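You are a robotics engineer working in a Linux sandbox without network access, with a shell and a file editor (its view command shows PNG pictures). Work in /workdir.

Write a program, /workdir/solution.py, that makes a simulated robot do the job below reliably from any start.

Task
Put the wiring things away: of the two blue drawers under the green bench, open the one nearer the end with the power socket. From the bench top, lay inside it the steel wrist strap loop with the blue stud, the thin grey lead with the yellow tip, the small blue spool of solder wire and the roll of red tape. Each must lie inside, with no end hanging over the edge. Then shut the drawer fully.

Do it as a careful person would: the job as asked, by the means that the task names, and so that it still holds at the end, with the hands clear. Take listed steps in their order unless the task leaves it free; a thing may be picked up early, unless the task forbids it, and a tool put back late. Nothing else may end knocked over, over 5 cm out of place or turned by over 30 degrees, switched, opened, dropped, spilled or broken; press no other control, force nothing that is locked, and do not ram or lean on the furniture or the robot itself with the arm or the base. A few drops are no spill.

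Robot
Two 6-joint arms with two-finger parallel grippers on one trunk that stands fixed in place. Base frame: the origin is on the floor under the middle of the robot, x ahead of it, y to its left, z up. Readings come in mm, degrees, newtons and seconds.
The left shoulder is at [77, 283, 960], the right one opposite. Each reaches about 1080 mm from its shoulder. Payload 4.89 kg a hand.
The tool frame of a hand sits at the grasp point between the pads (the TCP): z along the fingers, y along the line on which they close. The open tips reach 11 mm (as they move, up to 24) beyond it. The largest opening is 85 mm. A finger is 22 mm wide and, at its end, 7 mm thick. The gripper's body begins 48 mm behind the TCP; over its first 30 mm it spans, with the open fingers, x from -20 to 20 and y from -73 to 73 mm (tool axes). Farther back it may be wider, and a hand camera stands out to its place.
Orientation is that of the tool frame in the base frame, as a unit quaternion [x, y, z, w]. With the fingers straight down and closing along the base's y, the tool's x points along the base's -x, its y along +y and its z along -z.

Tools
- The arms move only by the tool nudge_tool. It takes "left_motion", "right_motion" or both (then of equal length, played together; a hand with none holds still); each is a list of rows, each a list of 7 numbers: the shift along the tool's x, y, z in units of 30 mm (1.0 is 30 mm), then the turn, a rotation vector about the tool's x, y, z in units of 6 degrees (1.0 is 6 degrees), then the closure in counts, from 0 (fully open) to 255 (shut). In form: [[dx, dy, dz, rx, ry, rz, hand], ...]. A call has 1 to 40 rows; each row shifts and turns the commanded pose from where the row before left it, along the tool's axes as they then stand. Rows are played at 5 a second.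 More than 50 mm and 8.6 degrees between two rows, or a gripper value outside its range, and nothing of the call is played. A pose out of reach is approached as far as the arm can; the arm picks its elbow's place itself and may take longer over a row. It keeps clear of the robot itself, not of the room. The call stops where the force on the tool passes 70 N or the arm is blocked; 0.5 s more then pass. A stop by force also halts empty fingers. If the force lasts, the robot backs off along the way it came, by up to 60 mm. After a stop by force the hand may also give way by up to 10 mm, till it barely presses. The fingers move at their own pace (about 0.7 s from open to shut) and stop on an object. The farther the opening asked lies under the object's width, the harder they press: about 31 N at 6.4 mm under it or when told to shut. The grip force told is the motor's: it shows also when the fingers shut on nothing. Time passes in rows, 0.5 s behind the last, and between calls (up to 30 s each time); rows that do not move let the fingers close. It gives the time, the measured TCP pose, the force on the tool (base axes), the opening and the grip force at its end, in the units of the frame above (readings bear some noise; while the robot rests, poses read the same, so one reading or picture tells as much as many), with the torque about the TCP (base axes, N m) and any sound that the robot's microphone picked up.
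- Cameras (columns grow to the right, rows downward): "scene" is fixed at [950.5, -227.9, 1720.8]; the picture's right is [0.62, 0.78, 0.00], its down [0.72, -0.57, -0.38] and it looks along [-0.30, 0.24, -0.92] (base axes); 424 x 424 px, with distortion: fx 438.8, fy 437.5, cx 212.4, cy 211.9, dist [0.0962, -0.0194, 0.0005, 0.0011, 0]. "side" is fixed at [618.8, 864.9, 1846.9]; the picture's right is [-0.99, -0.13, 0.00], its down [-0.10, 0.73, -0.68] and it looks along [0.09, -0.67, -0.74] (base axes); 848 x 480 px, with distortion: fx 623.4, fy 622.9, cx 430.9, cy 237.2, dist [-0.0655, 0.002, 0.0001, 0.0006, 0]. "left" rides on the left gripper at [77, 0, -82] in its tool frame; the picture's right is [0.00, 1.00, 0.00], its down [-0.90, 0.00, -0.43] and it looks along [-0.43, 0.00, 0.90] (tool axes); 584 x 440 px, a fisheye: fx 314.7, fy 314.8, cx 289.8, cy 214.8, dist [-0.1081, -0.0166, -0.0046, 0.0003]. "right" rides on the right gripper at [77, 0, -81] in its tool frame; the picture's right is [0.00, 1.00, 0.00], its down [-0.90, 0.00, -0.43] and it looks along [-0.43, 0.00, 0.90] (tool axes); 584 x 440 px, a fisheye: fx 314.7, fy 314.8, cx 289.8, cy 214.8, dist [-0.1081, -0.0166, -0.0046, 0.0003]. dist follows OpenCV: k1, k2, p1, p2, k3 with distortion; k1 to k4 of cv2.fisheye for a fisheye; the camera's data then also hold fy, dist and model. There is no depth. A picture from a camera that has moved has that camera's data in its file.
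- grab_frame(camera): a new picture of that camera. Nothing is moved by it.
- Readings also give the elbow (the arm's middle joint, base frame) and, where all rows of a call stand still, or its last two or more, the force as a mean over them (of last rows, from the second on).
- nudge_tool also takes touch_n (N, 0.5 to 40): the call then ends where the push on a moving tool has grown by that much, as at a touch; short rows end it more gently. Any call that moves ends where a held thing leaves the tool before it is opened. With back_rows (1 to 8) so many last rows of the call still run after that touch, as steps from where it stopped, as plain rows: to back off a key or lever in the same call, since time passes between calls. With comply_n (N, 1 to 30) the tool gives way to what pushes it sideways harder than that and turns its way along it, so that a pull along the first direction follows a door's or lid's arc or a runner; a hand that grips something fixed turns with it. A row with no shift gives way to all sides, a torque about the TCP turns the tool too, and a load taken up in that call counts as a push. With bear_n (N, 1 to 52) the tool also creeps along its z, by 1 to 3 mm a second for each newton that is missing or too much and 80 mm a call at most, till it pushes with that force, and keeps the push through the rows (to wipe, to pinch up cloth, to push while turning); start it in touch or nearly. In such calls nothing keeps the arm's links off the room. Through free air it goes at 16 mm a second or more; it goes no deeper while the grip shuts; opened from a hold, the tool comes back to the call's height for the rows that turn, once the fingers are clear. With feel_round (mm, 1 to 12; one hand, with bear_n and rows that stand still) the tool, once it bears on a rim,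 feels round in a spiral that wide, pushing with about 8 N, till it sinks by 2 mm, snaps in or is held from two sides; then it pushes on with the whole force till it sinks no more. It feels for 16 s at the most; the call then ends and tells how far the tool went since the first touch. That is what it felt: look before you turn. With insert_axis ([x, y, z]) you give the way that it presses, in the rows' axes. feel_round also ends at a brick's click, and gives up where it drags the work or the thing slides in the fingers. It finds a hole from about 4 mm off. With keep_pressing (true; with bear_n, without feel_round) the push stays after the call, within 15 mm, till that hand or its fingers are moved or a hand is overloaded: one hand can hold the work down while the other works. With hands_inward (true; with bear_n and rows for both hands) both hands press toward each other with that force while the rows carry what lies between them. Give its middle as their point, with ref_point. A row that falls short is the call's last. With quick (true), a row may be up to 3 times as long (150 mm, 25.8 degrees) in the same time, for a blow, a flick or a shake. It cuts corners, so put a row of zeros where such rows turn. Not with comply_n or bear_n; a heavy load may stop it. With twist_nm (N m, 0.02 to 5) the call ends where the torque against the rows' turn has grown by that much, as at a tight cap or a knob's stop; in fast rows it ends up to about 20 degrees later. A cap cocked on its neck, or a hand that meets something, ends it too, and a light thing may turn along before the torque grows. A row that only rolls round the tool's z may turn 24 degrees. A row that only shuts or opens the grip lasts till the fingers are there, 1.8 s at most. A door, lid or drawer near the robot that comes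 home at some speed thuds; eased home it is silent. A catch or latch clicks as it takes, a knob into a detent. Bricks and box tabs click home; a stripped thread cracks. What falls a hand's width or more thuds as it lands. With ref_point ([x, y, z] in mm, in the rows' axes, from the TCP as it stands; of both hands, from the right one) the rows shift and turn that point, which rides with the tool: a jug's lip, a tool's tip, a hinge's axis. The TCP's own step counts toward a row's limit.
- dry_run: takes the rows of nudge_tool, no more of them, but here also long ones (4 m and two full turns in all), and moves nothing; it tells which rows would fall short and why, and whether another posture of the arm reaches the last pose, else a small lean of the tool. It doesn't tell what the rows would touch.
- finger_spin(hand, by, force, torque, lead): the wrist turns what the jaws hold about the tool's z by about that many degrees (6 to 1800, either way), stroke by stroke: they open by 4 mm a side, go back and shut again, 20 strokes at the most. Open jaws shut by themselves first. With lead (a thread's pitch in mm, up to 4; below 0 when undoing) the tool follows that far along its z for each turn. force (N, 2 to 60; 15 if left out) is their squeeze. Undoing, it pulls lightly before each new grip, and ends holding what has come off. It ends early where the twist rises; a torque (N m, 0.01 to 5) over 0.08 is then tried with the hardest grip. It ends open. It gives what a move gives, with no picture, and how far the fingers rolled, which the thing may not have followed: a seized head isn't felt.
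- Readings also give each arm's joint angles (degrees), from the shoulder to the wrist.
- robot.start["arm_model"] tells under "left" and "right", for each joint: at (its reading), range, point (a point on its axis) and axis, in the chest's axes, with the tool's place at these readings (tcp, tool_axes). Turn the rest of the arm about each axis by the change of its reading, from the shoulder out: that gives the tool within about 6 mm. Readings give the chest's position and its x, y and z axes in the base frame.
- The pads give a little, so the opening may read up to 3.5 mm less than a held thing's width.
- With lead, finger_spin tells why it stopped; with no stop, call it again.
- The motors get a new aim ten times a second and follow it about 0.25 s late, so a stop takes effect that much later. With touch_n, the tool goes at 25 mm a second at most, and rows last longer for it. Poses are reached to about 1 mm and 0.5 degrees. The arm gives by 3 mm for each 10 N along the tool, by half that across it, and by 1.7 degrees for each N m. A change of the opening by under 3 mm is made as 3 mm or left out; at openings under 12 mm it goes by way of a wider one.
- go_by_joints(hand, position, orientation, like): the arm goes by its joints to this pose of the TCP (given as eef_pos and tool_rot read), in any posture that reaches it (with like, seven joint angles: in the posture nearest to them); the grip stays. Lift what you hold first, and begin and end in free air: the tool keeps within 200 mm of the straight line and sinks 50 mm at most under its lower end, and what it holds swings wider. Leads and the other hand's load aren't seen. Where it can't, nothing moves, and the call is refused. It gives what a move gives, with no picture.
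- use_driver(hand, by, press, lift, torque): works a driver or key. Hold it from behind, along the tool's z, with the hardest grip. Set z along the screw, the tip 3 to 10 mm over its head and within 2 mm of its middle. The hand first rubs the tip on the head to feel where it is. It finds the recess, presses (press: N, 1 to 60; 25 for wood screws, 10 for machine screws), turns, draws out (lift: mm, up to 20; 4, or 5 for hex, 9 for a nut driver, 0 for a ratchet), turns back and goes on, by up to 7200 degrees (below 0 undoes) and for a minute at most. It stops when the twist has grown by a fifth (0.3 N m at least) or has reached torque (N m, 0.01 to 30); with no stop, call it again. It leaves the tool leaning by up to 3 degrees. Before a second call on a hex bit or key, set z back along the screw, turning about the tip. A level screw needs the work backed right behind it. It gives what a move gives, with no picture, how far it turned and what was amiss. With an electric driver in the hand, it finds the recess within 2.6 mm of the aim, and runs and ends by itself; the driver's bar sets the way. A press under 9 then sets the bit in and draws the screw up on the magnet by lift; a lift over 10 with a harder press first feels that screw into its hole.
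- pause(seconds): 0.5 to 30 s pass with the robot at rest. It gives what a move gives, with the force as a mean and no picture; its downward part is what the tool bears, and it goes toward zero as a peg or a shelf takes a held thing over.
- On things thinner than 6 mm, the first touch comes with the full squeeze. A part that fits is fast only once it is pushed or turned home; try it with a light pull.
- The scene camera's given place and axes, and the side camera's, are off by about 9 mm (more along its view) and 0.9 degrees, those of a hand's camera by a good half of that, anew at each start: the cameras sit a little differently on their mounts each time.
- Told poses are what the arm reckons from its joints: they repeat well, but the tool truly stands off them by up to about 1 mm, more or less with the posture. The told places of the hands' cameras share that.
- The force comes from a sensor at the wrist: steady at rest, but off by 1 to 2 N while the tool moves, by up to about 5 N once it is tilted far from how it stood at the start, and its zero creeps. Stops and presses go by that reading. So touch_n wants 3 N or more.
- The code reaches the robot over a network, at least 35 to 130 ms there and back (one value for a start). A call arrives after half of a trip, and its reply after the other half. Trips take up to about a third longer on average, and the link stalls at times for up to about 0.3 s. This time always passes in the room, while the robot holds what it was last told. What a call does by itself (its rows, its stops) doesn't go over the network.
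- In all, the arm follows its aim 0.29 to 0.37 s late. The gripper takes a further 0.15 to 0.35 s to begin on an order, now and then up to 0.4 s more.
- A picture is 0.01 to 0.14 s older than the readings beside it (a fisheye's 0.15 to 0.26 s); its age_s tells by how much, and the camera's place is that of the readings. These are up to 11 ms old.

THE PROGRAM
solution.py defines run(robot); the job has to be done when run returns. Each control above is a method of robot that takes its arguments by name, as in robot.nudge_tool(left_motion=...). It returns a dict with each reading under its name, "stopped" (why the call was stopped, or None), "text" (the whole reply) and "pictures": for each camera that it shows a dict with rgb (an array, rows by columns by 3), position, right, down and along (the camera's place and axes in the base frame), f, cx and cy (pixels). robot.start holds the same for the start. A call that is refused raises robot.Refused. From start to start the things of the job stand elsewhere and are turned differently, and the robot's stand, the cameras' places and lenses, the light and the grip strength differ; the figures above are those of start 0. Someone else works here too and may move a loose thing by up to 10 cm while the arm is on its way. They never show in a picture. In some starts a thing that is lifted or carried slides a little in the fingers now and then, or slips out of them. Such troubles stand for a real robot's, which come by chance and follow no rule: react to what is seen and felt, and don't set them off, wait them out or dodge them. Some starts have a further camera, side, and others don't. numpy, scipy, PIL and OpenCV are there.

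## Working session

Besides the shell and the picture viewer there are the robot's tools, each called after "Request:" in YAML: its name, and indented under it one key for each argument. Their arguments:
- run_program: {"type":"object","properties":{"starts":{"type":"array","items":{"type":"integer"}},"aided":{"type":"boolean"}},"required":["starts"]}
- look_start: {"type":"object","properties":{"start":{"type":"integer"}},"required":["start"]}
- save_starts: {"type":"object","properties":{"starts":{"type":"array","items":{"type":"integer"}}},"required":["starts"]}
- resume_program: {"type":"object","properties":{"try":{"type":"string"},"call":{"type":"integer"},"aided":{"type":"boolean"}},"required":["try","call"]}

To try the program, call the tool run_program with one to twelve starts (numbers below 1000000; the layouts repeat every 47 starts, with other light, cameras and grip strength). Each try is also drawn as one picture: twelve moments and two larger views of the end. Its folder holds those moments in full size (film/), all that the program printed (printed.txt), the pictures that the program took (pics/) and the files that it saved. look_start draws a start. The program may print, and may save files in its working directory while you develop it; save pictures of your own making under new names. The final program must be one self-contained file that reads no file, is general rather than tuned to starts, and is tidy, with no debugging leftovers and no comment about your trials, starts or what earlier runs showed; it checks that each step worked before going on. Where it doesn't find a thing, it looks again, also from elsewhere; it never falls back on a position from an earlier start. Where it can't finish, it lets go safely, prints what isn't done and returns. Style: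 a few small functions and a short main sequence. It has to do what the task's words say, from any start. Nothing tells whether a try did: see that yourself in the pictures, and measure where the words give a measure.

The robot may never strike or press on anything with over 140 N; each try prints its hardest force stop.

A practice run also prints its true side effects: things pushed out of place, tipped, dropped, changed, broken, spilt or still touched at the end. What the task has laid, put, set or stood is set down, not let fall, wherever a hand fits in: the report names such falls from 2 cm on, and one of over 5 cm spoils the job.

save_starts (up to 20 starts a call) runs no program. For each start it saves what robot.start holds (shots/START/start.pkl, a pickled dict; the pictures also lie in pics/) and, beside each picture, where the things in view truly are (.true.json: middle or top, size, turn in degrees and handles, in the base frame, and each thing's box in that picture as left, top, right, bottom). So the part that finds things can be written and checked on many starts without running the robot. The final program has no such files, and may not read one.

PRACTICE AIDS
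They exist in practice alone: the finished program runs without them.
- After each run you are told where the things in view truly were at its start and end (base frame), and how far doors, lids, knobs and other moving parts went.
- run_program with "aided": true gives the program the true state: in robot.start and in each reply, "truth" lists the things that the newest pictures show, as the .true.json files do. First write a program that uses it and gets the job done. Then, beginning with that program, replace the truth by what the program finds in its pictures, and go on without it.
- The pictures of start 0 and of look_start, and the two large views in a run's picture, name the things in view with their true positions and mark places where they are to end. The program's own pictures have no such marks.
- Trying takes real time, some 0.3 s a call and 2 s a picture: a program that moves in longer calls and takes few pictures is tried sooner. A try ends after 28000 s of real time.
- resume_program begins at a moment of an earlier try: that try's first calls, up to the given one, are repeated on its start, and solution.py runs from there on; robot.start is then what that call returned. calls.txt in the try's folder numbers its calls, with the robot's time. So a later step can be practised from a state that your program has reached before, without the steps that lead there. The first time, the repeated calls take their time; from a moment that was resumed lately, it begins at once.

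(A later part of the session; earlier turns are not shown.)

View /tmp/a.png

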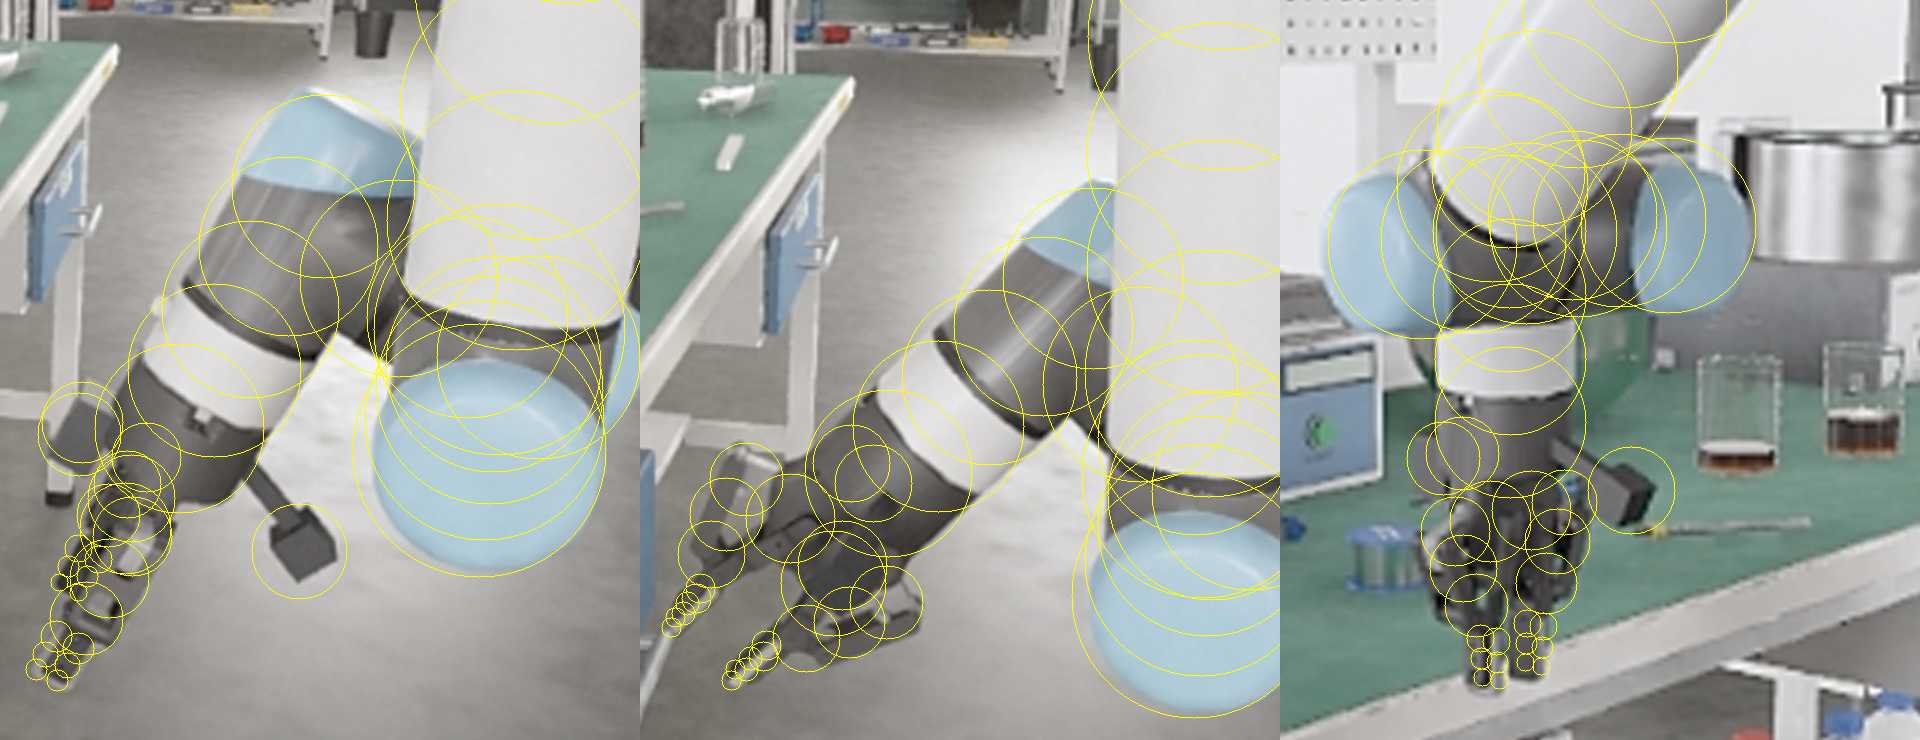

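```bash
cd /workdir && ls && ls src dev data && cat src/a_head.py && cat dev/common.py && cat dev/cal.py
```

```text
data
dev
pics
runs
shots
solution.py
src
start0
data:
004_start20
005_start20
005_start35
006_start0
006_start10
006_start2
006_start20
006_start24
006_start25
006_start28
006_start3
006_start30
006_start34
006_start38
006_start4

dev:
cal.py
common.py
lib0.py
mos.py

src:
a_head.py
"""Put the wrist strap, the lead, the solder spool and the tape away in the bench's drawer.

Lengths are in mm, angles in degrees. A pose is a pair (position, rotation matrix). The bench
frame lies on the floor under the shut drawer's handle: u into the bench, v to the left, z up.
"""
from collections import namedtuple

import cv2
import numpy as np
from scipy import ndimage
from scipy.spatial import cKDTree
from scipy.spatial.transform import Rotation

UP = np.array([0., 0., 1.])
SIDE = {"left": 1, "right": -1}
OPEN = 85.
MAX_SPAN = 815.  # shoulder to wrist, the elbow all but straight
MAX_ROLL = 172.

# The make of the bench and its drawer, in the bench frame.
TOP, FLOOR, BAR, RIM = 800., 605., 646., 720.  # heights of mat, drawer floor, handle and front
EDGE, MAT_EDGE, FACE, INSIDE = 14., 22., 34., 54.  # depths of edges and of the front's two faces
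HALF_FRONT, HALF_INSIDE = 200., 184.
TALLEST = 200.  # what stands on the bench is looked for up to this height

Kind = namedtuple("Kind", "colour width height")
KINDS = {"wrist strap": Kind("blue", 64., 16.), "lead": Kind("yellow", 7., 7.),
         "solder spool": Kind("blue", 56., 36.), "tape": Kind("red", 62., 19.)}
Sighting = namedtuple("Sighting", "name foot yaw score")


# ---------------------------------------------------------------- geometry

def unit(v):
    return v / np.linalg.norm(v, axis=-1, keepdims=True)


def vectors(x, y, z):
    return np.stack(np.broadcast_arrays(x, y, z), -1).astype(float)


def grid(*ranges):
    return np.stack(np.meshgrid(*ranges, indexing="ij"), -1).astype(float)


def heading(yaw):
    return vectors(np.cos(np.radians(yaw)), np.sin(np.radians(yaw)), 0)


def circle(radius, z, count=24):
    return radius * heading(np.arange(count) * 360 / count) + z * UP


def turned(yaw):
    return np.stack([heading(yaw), heading(yaw + 90), UP + 0 * heading(yaw)], -1)


def placed(points, pos, rot):
    """Points given in the frame of a pose, or of many poses, in the base frame."""
    return pos[..., None, :] + points @ np.swapaxes(rot, -1, -2)


def pointing(yaw, tilt=0., roll=0.):
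    """Fingers down, their tips swung toward yaw by tilt; with no roll the camera trails."""
    angles = vectors(yaw, 180 - tilt, roll)
    return Rotation.from_euler("ZYZ", angles, degrees=True).as_matrix()


class Frame(namedtuple("Frame", "origin yaw")):
    def base(self, points):
        return self.origin + np.asarray(points, float) @ turned(self.yaw).T

    def local(self, points):
        return (points - self.origin) @ turned(self.yaw)


# ---------------------------------------------------------------- the robot's build

def shoulder(hand):
    return np.array([60., 420. * SIDE[hand], 960.])


def wrist(hand, pos, axis):
    """The centres of the three wrist joints for a tool at pos that points along axis."""
    third = pos - 242 * axis
    x, y, _ = np.moveaxis(third - shoulder(hand), -1, 0)
    swing = np.arctan2(y, x) + SIDE[hand] * np.arcsin(134 / np.maximum(np.hypot(x, y), 134))
    across = heading(np.degrees(swing) + 90)
    second = third - 100 * unit(np.cross(axis, across))
    return second + 134 * SIDE[hand] * across, second, third


def span(hand, pos, rot):
    return np.linalg.norm(wrist(hand, pos, rot[..., 2])[0] - shoulder(hand), axis=-1)


def roll_of(hand, pos, rot):
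    _, second, third = wrist(hand, pos, rot[..., 2])
    x, y, _ = np.moveaxis(np.einsum("...i,...ij->...j", second - third, rot), -1, 0)
    return np.degrees(np.arctan2(-y, x))


def rolled(hand, pos, axis, roll):
    """The tool's rotation when it points along axis with its last joint at roll."""
    _, second, third = wrist(hand, pos, axis)
    zero, roll = unit(second - third), np.radians(roll)[..., None]
    x = np.cos(roll) * zero + np.sin(roll) * np.cross(axis, zero)
    return np.stack([x, np.cross(axis, x), axis], -1)


def in_reach(hand, pos, rot):
    length = span(hand, pos, rot)
    return (length > 220) & (length < MAX_SPAN) & (abs(roll_of(hand, pos, rot)) < MAX_ROLL)


def tip_reach(opening):
    return np.interp(opening, [0, 30, 45, 60, 72, OPEN], [24, 23.3, 21.8, 19.2, 16, 11])


def hand_balls(opening):
    """Centres (tool frame) and radii of balls that fill the hand; the first 12 are the pads."""
    gap, tip = np.asarray(opening) / 2, tip_reach(opening)
    finger = [(x, gap + out, tip - back, r) for x in (-6, 6)
              for out, back, r in ((4, 5, 5.5), (5, 16, 6.5), (6, 28, 8))]
    finger += [(0, gap + 16, tip - 50, 18), (0, gap / 2 + 34, tip - 73, 19), (0, 48, tip - 95, 19)]
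    balls = [(x, side * y, z, r) for x, y, z, r in finger for side in (-1, 1)]
    balls += [(0, -18, -72, 23), (0, 18, -72, 23), (-42, -8, -101, 21), (-42, 8, -101, 21)]
    balls += [(0, 0, z, 42) for z in (-125, -160, -195, -230, -262)] + [(83, 0, -97, 24)]
    return (np.stack([vectors(x, y, z + 0 * gap) for x, y, z, _ in balls], -2),
            np.array([ball[3] for ball in balls]))


def arm_balls(hand, pos, rot):
    """Centres (base frame) and radii of balls that fill the wrist and the forearm."""
    first, second, third = wrist(hand, pos, rot[..., 2])
    out, line = unit(first - second), first - shoulder(hand)
    length = np.linalg.norm(line, axis=-1, keepdims=True)
    bend = np.arccos(np.clip((392 ** 2 + length ** 2 - 425 ** 2) / (2 * 392 * length), -1, 1))
    fore = (np.sin(bend) * SIDE[hand] * np.cross(line, out) - np.cos(bend) * line) / length
    centres = [second + k * (third - second) for k in (-.2, .15, .5)]
    centres += [first + d * out for d in (-90, -55, -20, 12)]
    centres += [first - 7 * out + d * fore for d in range(40, 300, 40)]
    return np.stack(centres, -2), np.full(len(centres), 45.)
import pickle,json,glob,os,numpy as np,cv2
def starts(): return sorted(int(d) for d in os.listdir('/workdir/shots'))
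def load(n): return pickle.load(open(f'/workdir/shots/{n}/start.pkl','rb'))
def truth(n):
    out={}
    for f in glob.glob(f'/workdir/shots/{n}/pics/*.true.json'):
        for t in json.load(open(f))['things']:
            out[t['name']]=t
    return out
NAMES=['steel wrist band','crimped lead','solder wire spool','insulating tape']
def frame(t):
    d=t['links drawer'];h=np.array(d['handles'][0]);c=np.array(d['centre'])
    u=c-h;u[2]=0;u/=np.linalg.norm(u);v=np.array([-u[1],u[0],0])
    return h,u,v
def project(pic,P):
    d=np.asarray(P,float)-pic['position']
    x,y,z=d@np.array(pic['right']),d@np.array(pic['down']),d@np.array(pic['along'])
    k=pic['dist']
    if pic['model']=='fisheye':
        r=np.hypot(x,y)+1e-9;t=np.arctan2(r,z);t2=t*t
        s=t*(1+t2*(k[0]+t2*(k[1]+t2*(k[2]+t2*k[3]))))/r
        a,b=x*s,y*s;ok=t<1.15
    else:
        zz=np.maximum(z,1e-6);x=x/zz;y=y/zz;r2=x*x+y*y;ok=(z>0)&(r2<1.2)
        g=1+r2*(k[0]+r2*(k[1]+r2*k[4]))
        a=x*g+2*k[2]*x*y+k[3]*(r2+2*x*x);b=y*g+k[2]*(r2+2*y*y)+2*k[3]*x*y
    return np.where(ok,pic['f']*a+pic['cx'],-99),np.where(ok,pic['fy']*b+pic['cy'],-99)
def sample(pic,P):
    a,b=project(pic,P)
    return cv2.remap(pic['rgb'],a.astype('f4'),b.astype('f4'),cv2.INTER_LINEAR)
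def rpic(f):
    p=json.load(open(f[:-4]+'.json'))
    for k in('position','right','down','along','dist'):p[k]=np.array(p[k],float)
    p['rgb']=np.ascontiguousarray(cv2.imread(f)[:,:,::-1]);p['file']=f
    return p
def ray(pic,a,b):
    K=np.array([[pic['f'],0,pic['cx']],[0,pic['fy'],pic['cy']],[0,0,1.]])
    pts=np.array([[[a,b]]],float)
    x,y=(cv2.fisheye.undistortPoints if pic['model']=='fisheye' else cv2.undistortPoints)(pts,K,np.array(pic['dist']))[0,0]
    d=x*pic['right']+y*pic['down']+pic['along'];return d/np.linalg.norm(d)
def tri(obs):
    A=np.zeros((3,3));B=np.zeros(3)
    for p,a,b in obs:
        d=ray(p,a,b);M=np.eye(3)-np.outer(d,d);A+=M;B+=M@p['position']
    return np.linalg.solve(A,B)
from common import *
from scipy.spatial.transform import Rotation as Rot
import time
def pad_edges(y0=44,y1=50,z0=-26.5,z1=10,yp=42.6,zp=10,xb=-11):
    W=11
    edges=[((W,y0,z0),(W,y0,z1),(0,.6,0)),((W,y1,z0),(W,y1,z1-12),(0,-.6,0)),((W,y0,z0),(W,y1,z0),(0,0,.8)),
           ((W,y0,z1),(W,y1,z1),(0,0,1)),((W,yp,zp),(xb,yp,zp),(0,0,1.5)),((xb,yp,z0),(xb,yp,zp),(0,.7,0))]
    a=np.array([np.linspace(p,q,10)[1:-1] for p,q,n in edges]);n=np.array([e[2] for e in edges])[:,None]
    pts=np.stack([a+n,a-n])
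    return np.concatenate([pts,pts*[1,-1,1]],2).reshape(2,-1,3)
def grid(r,s): return np.stack(np.meshgrid(*[np.arange(-r,r+.01,s)]*3),-1).reshape(-1,3)
def score(pic,p,R,sh,**kw):
    out=[]
    for part in np.array_split(sh,len(sh)//20000+1):
        a,b=(np.sqrt(sample(pic,p+(side-part[:,None])@R.T)) for side in pad_edges(**kw))
        d=np.linalg.norm(a-b,axis=-1);d[:,:48]=np.maximum((a-b)[:,:48].mean(-1),0)*1.7
        out.append(np.sqrt(d).mean(1))
    return np.concatenate(out)
def calib(pic,p,R,best=None,**kw):
    stages=((20,1),(1,.2)) if best is None else ((1.5,.5),(.4,.2))
    best=np.zeros(3) if best is None else best;second=0
    for r,s in stages:
        sh=best+grid(r,s);sc=score(pic,p,R,sh,**kw)
        best=sh[sc.argmax()]
        if r==20: second=sc[np.linalg.norm(sh-best,axis=1)>4].max()
    return best,sc.max(),second
if __name__=='__main__':
    D=[]
    for n in starts():
        s=load(n)
        for c in('left','right'):
            pic=s['pictures'][c];pic['rgb']=cv2.GaussianBlur(pic['rgb'].astype('f4'),(0,0),.8)
            D.append((pic,np.array(s[c+'_eef_pos']),Rot.from_quat(s[c+'_tool_rot']).as_matrix()))
    kw=dict(y0=44,y1=50,z0=-26.5,z1=10,yp=42.6,zp=10,xb=-11)
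    B=np.array([calib(*d,**kw)[0] for d in D])
    for it in range(8):
        for k in kw:
            if k=='yp':continue
            vals=kw[k]+np.arange(-1.6,1.7,.2)
            kw[k]=round(float(vals[np.argmax([sum(score(*d,b[None],**{**kw,k:v})[0] for d,b in zip(D,B)) for v in vals])]),2)
        r=[calib(*d,b,**kw) for d,b in zip(D,B)];B=np.array([x[0] for x in r])
        print(kw,B.mean(0).round(2),np.mean([x[1] for x in r]))
    res=np.array([np.hstack(calib(*d,**kw)) for d in D]);print(res.mean(0),res.std(0),res.min(0),res.max(0),(res[:,3]-res[:,4]).min());np.save('/tmp/cal.npy',res)
```

```bash
cd /workdir && cat dev/lib0.py && cat solution.py | tail -80 && ls runs | tail -30
```

```text
import time, pickle
import cv2
import numpy as np
from scipy.spatial.transform import Rotation as Rot, Slerp
UP=np.array([0,0,1.])
def unit(v): return v/np.linalg.norm(v,axis=-1,keepdims=True)
def tool(yaw,tilt=0,roll=0):
    return (Rot.from_euler('ZYZ',[yaw,180-tilt,roll],degrees=True)).as_matrix()
class B:
    def __init__(s,robot):
        s.r=robot;s.now=robot.start;s.grip={'left':0,'right':0};s.n=0
    def pose(s,h): return np.array(s.now[h+'_eef_pos']),Rot.from_quat(s.now[h+'_tool_rot']).as_matrix()
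    def move(s,h,p=None,R=None,step=45,grip=None,**kw):
        p0,R0=s.pose(h)
        p=p0 if p is None else np.array(p,float);R=R0 if R is None else R
        if grip is not None:s.grip[h]=grip
        rv=Rot.from_matrix(R0.T@R).as_rotvec(degrees=True)
        n=max(1,int(np.ceil(max(np.linalg.norm(p-p0)/step,np.linalg.norm(rv)/8))))
        rows=[];Rc=R0
        for i in range(n):
            rows.append([*(Rc.T@(p-p0)/n/30),*(rv/n/6),s.grip[h]]);Rc=Rc@Rot.from_rotvec(rv/n,degrees=True).as_matrix()
        t=time.time()
        s.now=s.r.nudge_tool(**{h+'_motion':[[float(a) for a in r] for r in rows]},**kw)
        p1,R1=s.pose(h)
        print(h,'->',p.round(1),'err',(p1-p).round(1),'%.2f'%np.degrees(Rot.from_matrix(R1.T@R).magnitude()),'F',s.now[h+'_ft_force'],'w',s.now[h+'_width'],s.now[h+'_grip_force'],'q',s.now[h+'_joint angles'],s.now['stopped'],'t',s.now['time'],'real %.1f'%(time.time()-t),list(s.now.get('pictures',{})))
        return s.now
    def pic(s,c):
        t=time.time()
        r=s.r.grab_frame(camera=c);s.n+=1
        print('pic',s.n,c,'real %.1f'%(time.time()-t),list(r) if s.n==1 else '')
        return r['pictures'][c]
SIDE={'left':1,'right':-1}
def posture(hand,pos,rot):
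    side=SIDE[hand];base=np.array([60,420*side,960.]);z=rot[...,2]
    w3=pos-242*z;d=w3-base
    phi=np.arctan2(d[...,1],d[...,0])+side*np.arcsin(134/np.maximum(np.hypot(d[...,0],d[...,1]),134))
    t=np.stack([-np.sin(phi),np.cos(phi),0*phi],-1)
    a5=unit(np.cross(z,t));w2=w3-100*a5;w1=w2+side*134*t
    roll=np.degrees(np.arctan2(np.sum(rot[...,1]*a5,-1),-np.sum(rot[...,0]*a5,-1)))
    return w1,w2,w3,np.linalg.norm(w1-base,axis=-1),roll
def rows_between(poses,grip):
    rows=[]
    for (p0,R0),(p1,R1) in zip(poses,poses[1:]):
        rows.append([float(a) for a in [*(R0.T@(p1-p0)/30),*(Rot.from_matrix(R0.T@R1).as_rotvec(degrees=True)/6),grip]])
    return rows
def setup(robot):
    T={t['name']:t for t in robot.start['truth']}
    d=T['links drawer'];h=np.array(d['handles'][0]);u=np.array(d['centre'])-h;u[2]=0;u=unit(u);v=np.cross(UP,u)
    return B(robot),T,h,u,v,np.degrees(np.arctan2(u[1],u[0]))
def orient(hand,pos,z,roll):
    R=np.zeros(np.shape(z)+(3,));R[...,2]=z
    _,w2,w3,_,_=posture(hand,pos,R)
    x0=unit(w2-w3);y0=np.cross(z,x0);r=np.radians(roll)[...,None]
    x=np.cos(r)*x0+np.sin(r)*y0
    return np.stack([x,np.cross(z,x),z],-1)
def leg(hand,a,b,step=46):
    r0,r1=posture(hand,*a)[4],posture(hand,*b)[4]
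    n=int(np.linalg.norm(b[0]-a[0])/step)+1
    while True:
        P=np.linspace(a[0],b[0],n+1);R=orient(hand,P,unit(np.linspace(a[1][:,2],b[1][:,2],n+1)),np.linspace(r0,r1,n+1))
        if Rot.from_matrix(R[:-1].transpose(0,2,1)@R[1:]).magnitude().max()<np.radians(8.4): return list(zip(P,R))
        n+=1
def go(b,hand,p,R,step=46,grip=None,**kw):
    if grip is not None:b.grip[hand]=grip
    p=np.array(p,float)
    rows=rows_between(leg(hand,b.pose(hand),(p,R),step),b.grip[hand])+[[0]*6+[b.grip[hand]]]*2
    t=time.time();s=b;h=hand
    b.now=b.r.nudge_tool(**{hand+'_motion':rows},**kw)
    p1,R1=s.pose(h);po=posture(h,p,R)
    print(h,'=>',p.round(1),'span %.1f roll %.1f'%po[3:],'err',(p1-p).round(1),'%.2f'%np.degrees(Rot.from_matrix(R1.T@R).magnitude()),'F',s.now[h+'_ft_force'],'w',s.now[h+'_width'],s.now[h+'_grip_force'],'q',s.now[h+'_joint angles'],s.now['stopped'],'t',s.now['time'])
def toward(hand,p,tilt,roll,span=805):
    base=np.array([60,420*SIDE[hand],p[2]]);e=unit(p-base)
    z=np.sin(np.radians(tilt))*e-np.cos(np.radians(tilt))*UP
    while posture(hand,p,orient(hand,p,z,np.array(roll)))[3]>span:p=p-1*e
    return p,orient(hand,p,z,np.array(roll))
def tool(yaw,tilt=0,roll=0):
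    return (Rot.from_euler('ZYZ',[yaw,180-tilt,roll],degrees=True)).as_matrix()
class B:
    def __init__(s,robot):
        s.r=robot;s.now=robot.start;s.grip={'left':0,'right':0};s.n=0
    def pose(s,h): return np.array(s.now[h+'_eef_pos']),Rot.from_quat(s.now[h+'_tool_rot']).as_matrix()
    def move(s,h,p=None,R=None,step=45,grip=None,**kw):
        p0,R0=s.pose(h)
        p=p0 if p is None else np.array(p,float);R=R0 if R is None else R
        if grip is not None:s.grip[h]=grip
        rv=Rot.from_matrix(R0.T@R).as_rotvec(degrees=True)
        n=max(1,int(np.ceil(max(np.linalg.norm(p-p0)/step,np.linalg.norm(rv)/8))))
        rows=[];Rc=R0
        for i in range(n):
            rows.append([*(Rc.T@(p-p0)/n/30),*(rv/n/6),s.grip[h]]);Rc=Rc@Rot.from_rotvec(rv/n,degrees=True).as_matrix()
        t=time.time()
        s.now=s.r.nudge_tool(**{h+'_motion':[[float(a) for a in r] for r in rows]},**kw)
        p1,R1=s.pose(h)
        print(h,'->',p.round(1),'err',(p1-p).round(1),'%.2f'%np.degrees(Rot.from_matrix(R1.T@R).magnitude()),'F',s.now[h+'_ft_force'],'w',s.now[h+'_width'],s.now[h+'_grip_force'],'q',s.now[h+'_joint angles'],s.now['stopped'],'t',s.now['time'],'real %.1f'%(time.time()-t),list(s.now.get('pictures',{})))
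        return s.now
    def pic(s,c):
        t=time.time()
        r=s.r.grab_frame(camera=c);s.n+=1
        print('pic',s.n,c,'real %.1f'%(time.time()-t),list(r) if s.n==1 else '')
        return r['pictures'][c]
SIDE={'left':1,'right':-1}
def posture(hand,pos,rot):
    side=SIDE[hand];base=np.array([60,420*side,960.]);z=rot[...,2]
    w3=pos-242*z;d=w3-base
    phi=np.arctan2(d[...,1],d[...,0])+side*np.arcsin(134/np.maximum(np.hypot(d[...,0],d[...,1]),134))
    t=np.stack([-np.sin(phi),np.cos(phi),0*phi],-1)
    a5=unit(np.cross(z,t));w2=w3-100*a5;w1=w2+side*134*t
    roll=np.degrees(np.arctan2(np.sum(rot[...,1]*a5,-1),-np.sum(rot[...,0]*a5,-1)))
    return w1,w2,w3,np.linalg.norm(w1-base,axis=-1),roll
def rows_between(poses,grip):
    rows=[]
    for (p0,R0),(p1,R1) in zip(poses,poses[1:]):
        rows.append([float(a) for a in [*(R0.T@(p1-p0)/30),*(Rot.from_matrix(R0.T@R1).as_rotvec(degrees=True)/6),grip]])
    return rows
def setup(robot):
    T={t['name']:t for t in robot.start['truth']}
    d=T['links drawer'];h=np.array(d['handles'][0]);u=np.array(d['centre'])-h;u[2]=0;u=unit(u);v=np.cross(UP,u)
    return B(robot),T,h,u,v,np.degrees(np.arctan2(u[1],u[0]))
def orient(hand,pos,z,roll):
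    R=np.zeros(np.shape(z)+(3,));R[...,2]=z
    _,w2,w3,_,_=posture(hand,pos,R)
    x0=unit(w2-w3);y0=np.cross(z,x0);r=np.radians(roll)[...,None]
    x=np.cos(r)*x0+np.sin(r)*y0
    return np.stack([x,np.cross(z,x),z],-1)
def leg(hand,a,b,step=46):
    r0,r1=posture(hand,*a)[4],posture(hand,*b)[4]
    n=int(np.linalg.norm(b[0]-a[0])/step)+1
    while True:
        P=np.linspace(a[0],b[0],n+1);R=orient(hand,P,unit(np.linspace(a[1][:,2],b[1][:,2],n+1)),np.linspace(r0,r1,n+1))
        if Rot.from_matrix(R[:-1].transpose(0,2,1)@R[1:]).magnitude().max()<np.radians(8.4): return list(zip(P,R))
        n+=1
def go(b,hand,p,R,step=46,grip=None,**kw):
    if grip is not None:b.grip[hand]=grip
    p=np.array(p,float)
    rows=rows_between(leg(hand,b.pose(hand),(p,R),step),b.grip[hand])+[[0]*6+[b.grip[hand]]]*2
    t=time.time();s=b;h=hand
    b.now=b.r.nudge_tool(**{hand+'_motion':rows},**kw)
    p1,R1=s.pose(h);po=posture(h,p,R)
    print(h,'=>',p.round(1),'span %.1f roll %.1f'%po[3:],'err',(p1-p).round(1),'%.2f'%np.degrees(Rot.from_matrix(R1.T@R).magnitude()),'F',s.now[h+'_ft_force'],'w',s.now[h+'_width'],s.now[h+'_grip_force'],'q',s.now[h+'_joint angles'],s.now['stopped'],'t',s.now['time'])
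def toward(hand,p,tilt,roll,span=805):
    base=np.array([60,420*SIDE[hand],p[2]]);e=unit(p-base)
    z=np.sin(np.radians(tilt))*e-np.cos(np.radians(tilt))*UP
    while posture(hand,p,orient(hand,p,z,np.array(roll)))[3]>span:p=p-1*e
    return p,orient(hand,p,z,np.array(roll))
def run(robot):
    b,T,h,u,v,yaw=setup(robot)
    at=lambda a,c,z:np.array([*(h+a*u+c*v)[:2],z])
    park=lambda hand:go(b,hand,*toward(hand,np.array([400,600.*SIDE[hand],1090]),0,0))
    park('right')
    go(b,'left',at(-150,0,1000),tool(yaw));b.pic('left')
    for hand,vs in (('left',(130,170,-60)),('right',(-400,-470,-220))):
        go(b,hand,*toward(hand,at(100,vs[0],1080),0,0));b.pic(hand)
        for c in vs[1:]:
            go(b,hand,*toward(hand,at(370,c,1060),25,165*SIDE[hand]));b.pic(hand)
        park(hand)
004_start20
005_start20
005_start35
006_start0
006_start10
006_start2
006_start20
006_start24
006_start25
006_start28
006_start3
006_start30
006_start34
006_start38
006_start4
```

```bash
cd /workdir && ls data/006_start0/pics data/005_start20/pics data/004_start20/pics && cat dev/mos.py && python dev/mos.py 3 440 data/006_start0/pics/0[0-9][1-9]_*t.png data/006_start0/pics/0[1-9]0_*t.png; cat data/006_start0/pics/*left.json | head -40
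```

```text
data/004_start20/pics:
000_left.json
000_left.png
000_right.json
000_right.png
000_scene.json
000_scene.png
000_side.json
000_side.png
002_left.json
002_left.png
004_left.json
004_left.png
007_left.json
007_left.png
008_side.json
008_side.png
010_left.json
010_left.png
011_side.json
011_side.png
019_left.json
019_left.png
022_left.json
022_left.png
023_side.json
023_side.png
024_scene.json
024_scene.png

data/005_start20/pics:
000_left.json
000_left.png
000_right.json
000_right.png
000_scene.json
000_scene.png
000_side.json
000_side.png
005_left.json
005_left.png
007_side.json
007_side.png
010_left.json
010_left.png
024_side.json
024_side.png
025_scene.json
025_scene.png
031_left.json
031_left.png
032_side.json
032_side.png
033_scene.json
033_scene.png
035_left.json
035_left.png
037_left.json
037_left.png

data/006_start0/pics:
000_left.json
000_left.png
000_right.json
000_right.png
000_scene.json
000_scene.png
000_side.json
000_side.png
004_left.json
004_left.png
006_left.json
006_left.png
009_left.json
009_left.png
011_left.json
011_left.png
015_right.json
015_right.png
018_right.json
018_right.png
020_right.json
020_right.png
import sys,cv2,numpy as np
def mosaic(ims,cols,H=440):
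    ims=[cv2.resize(i,None,fx=H/i.shape[0],fy=H/i.shape[0],interpolation=cv2.INTER_AREA) for i in ims]
    rows=[np.hstack(ims[i:i+cols]) for i in range(0,len(ims),cols)]
    W=max(r.shape[1] for r in rows)
    return np.vstack([np.pad(r,((0,0),(0,W-r.shape[1]),(0,0))) for r in rows])
if __name__=='__main__':
    ims=[]
    for f in sys.argv[3:]:
        i=cv2.imread(f);cv2.putText(i,f.split('/')[-1][:-4],(3,18),0,.6,(0,255,255),2);ims.append(i)
    cv2.imwrite('/tmp/a.png',mosaic(ims,int(sys.argv[1]),int(sys.argv[2])))
{"position": [576.4, 357.7, 1163.4], "right": [0.0026, 1.0, 0.0002], "down": [0.9027, -0.0025, 0.4303], "along": [0.4303, -0.0009, -0.9027], "f": 314.7, "cx": 289.8, "cy": 214.8, "fy": 314.8, "dist": [-0.1081, -0.0166, -0.0046, 0.0003], "model": "fisheye", "age_s": 0.224}{"position": [455.4, 196.8, 1082.4], "right": [-0.0181, 0.9998, -0.0008], "down": [0.9025, 0.0167, 0.4304], "along": [0.4303, 0.007, -0.9027], "f": 314.7, "cx": 289.8, "cy": 214.8, "fy": 314.8, "dist": [-0.1081, -0.0166, -0.0046, 0.0003], "model": "fisheye", "age_s": 0.22}{"position": [704.1, 326.0, 1161.8], "right": [-0.0543, 0.9985, 0.0036], "down": [0.901, 0.0475, 0.4311], "along": [0.4303, 0.0267, -0.9023], "f": 314.7, "cx": 289.8, "cy": 214.8, "fy": 314.8, "dist": [-0.1081, -0.0166, -0.0046, 0.0003], "model": "fisheye", "age_s": 0.221}{"position": [1048.1, 406.0, 1164.0], "right": [0.3163, -0.9338, 0.1673], "down": [-0.9486, -0.3136, 0.0425], "along": [0.0128, -0.1722, -0.985], "f": 314.7, "cx": 289.8, "cy": 214.8, "fy": 314.8, "dist": [-0.1081, -0.0166, -0.0046, 0.0003], "model": "fisheye", "age_s": 0.248}{"position": [1019.2, 185.8, 1164.0], "right": [0.0963, -0.9805, 0.1712], "down": [-0.9951, -0.0917, 0.035], "along": [-0.0187, -0.1737, -0.9847], "f": 314.7, "cx": 289.8, "cy": 214.8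, "fy": 314.8, "dist": [-0.1081, -0.0166, -0.0046, 0.0003], "model": "fisheye", "age_s": 0.216}
```

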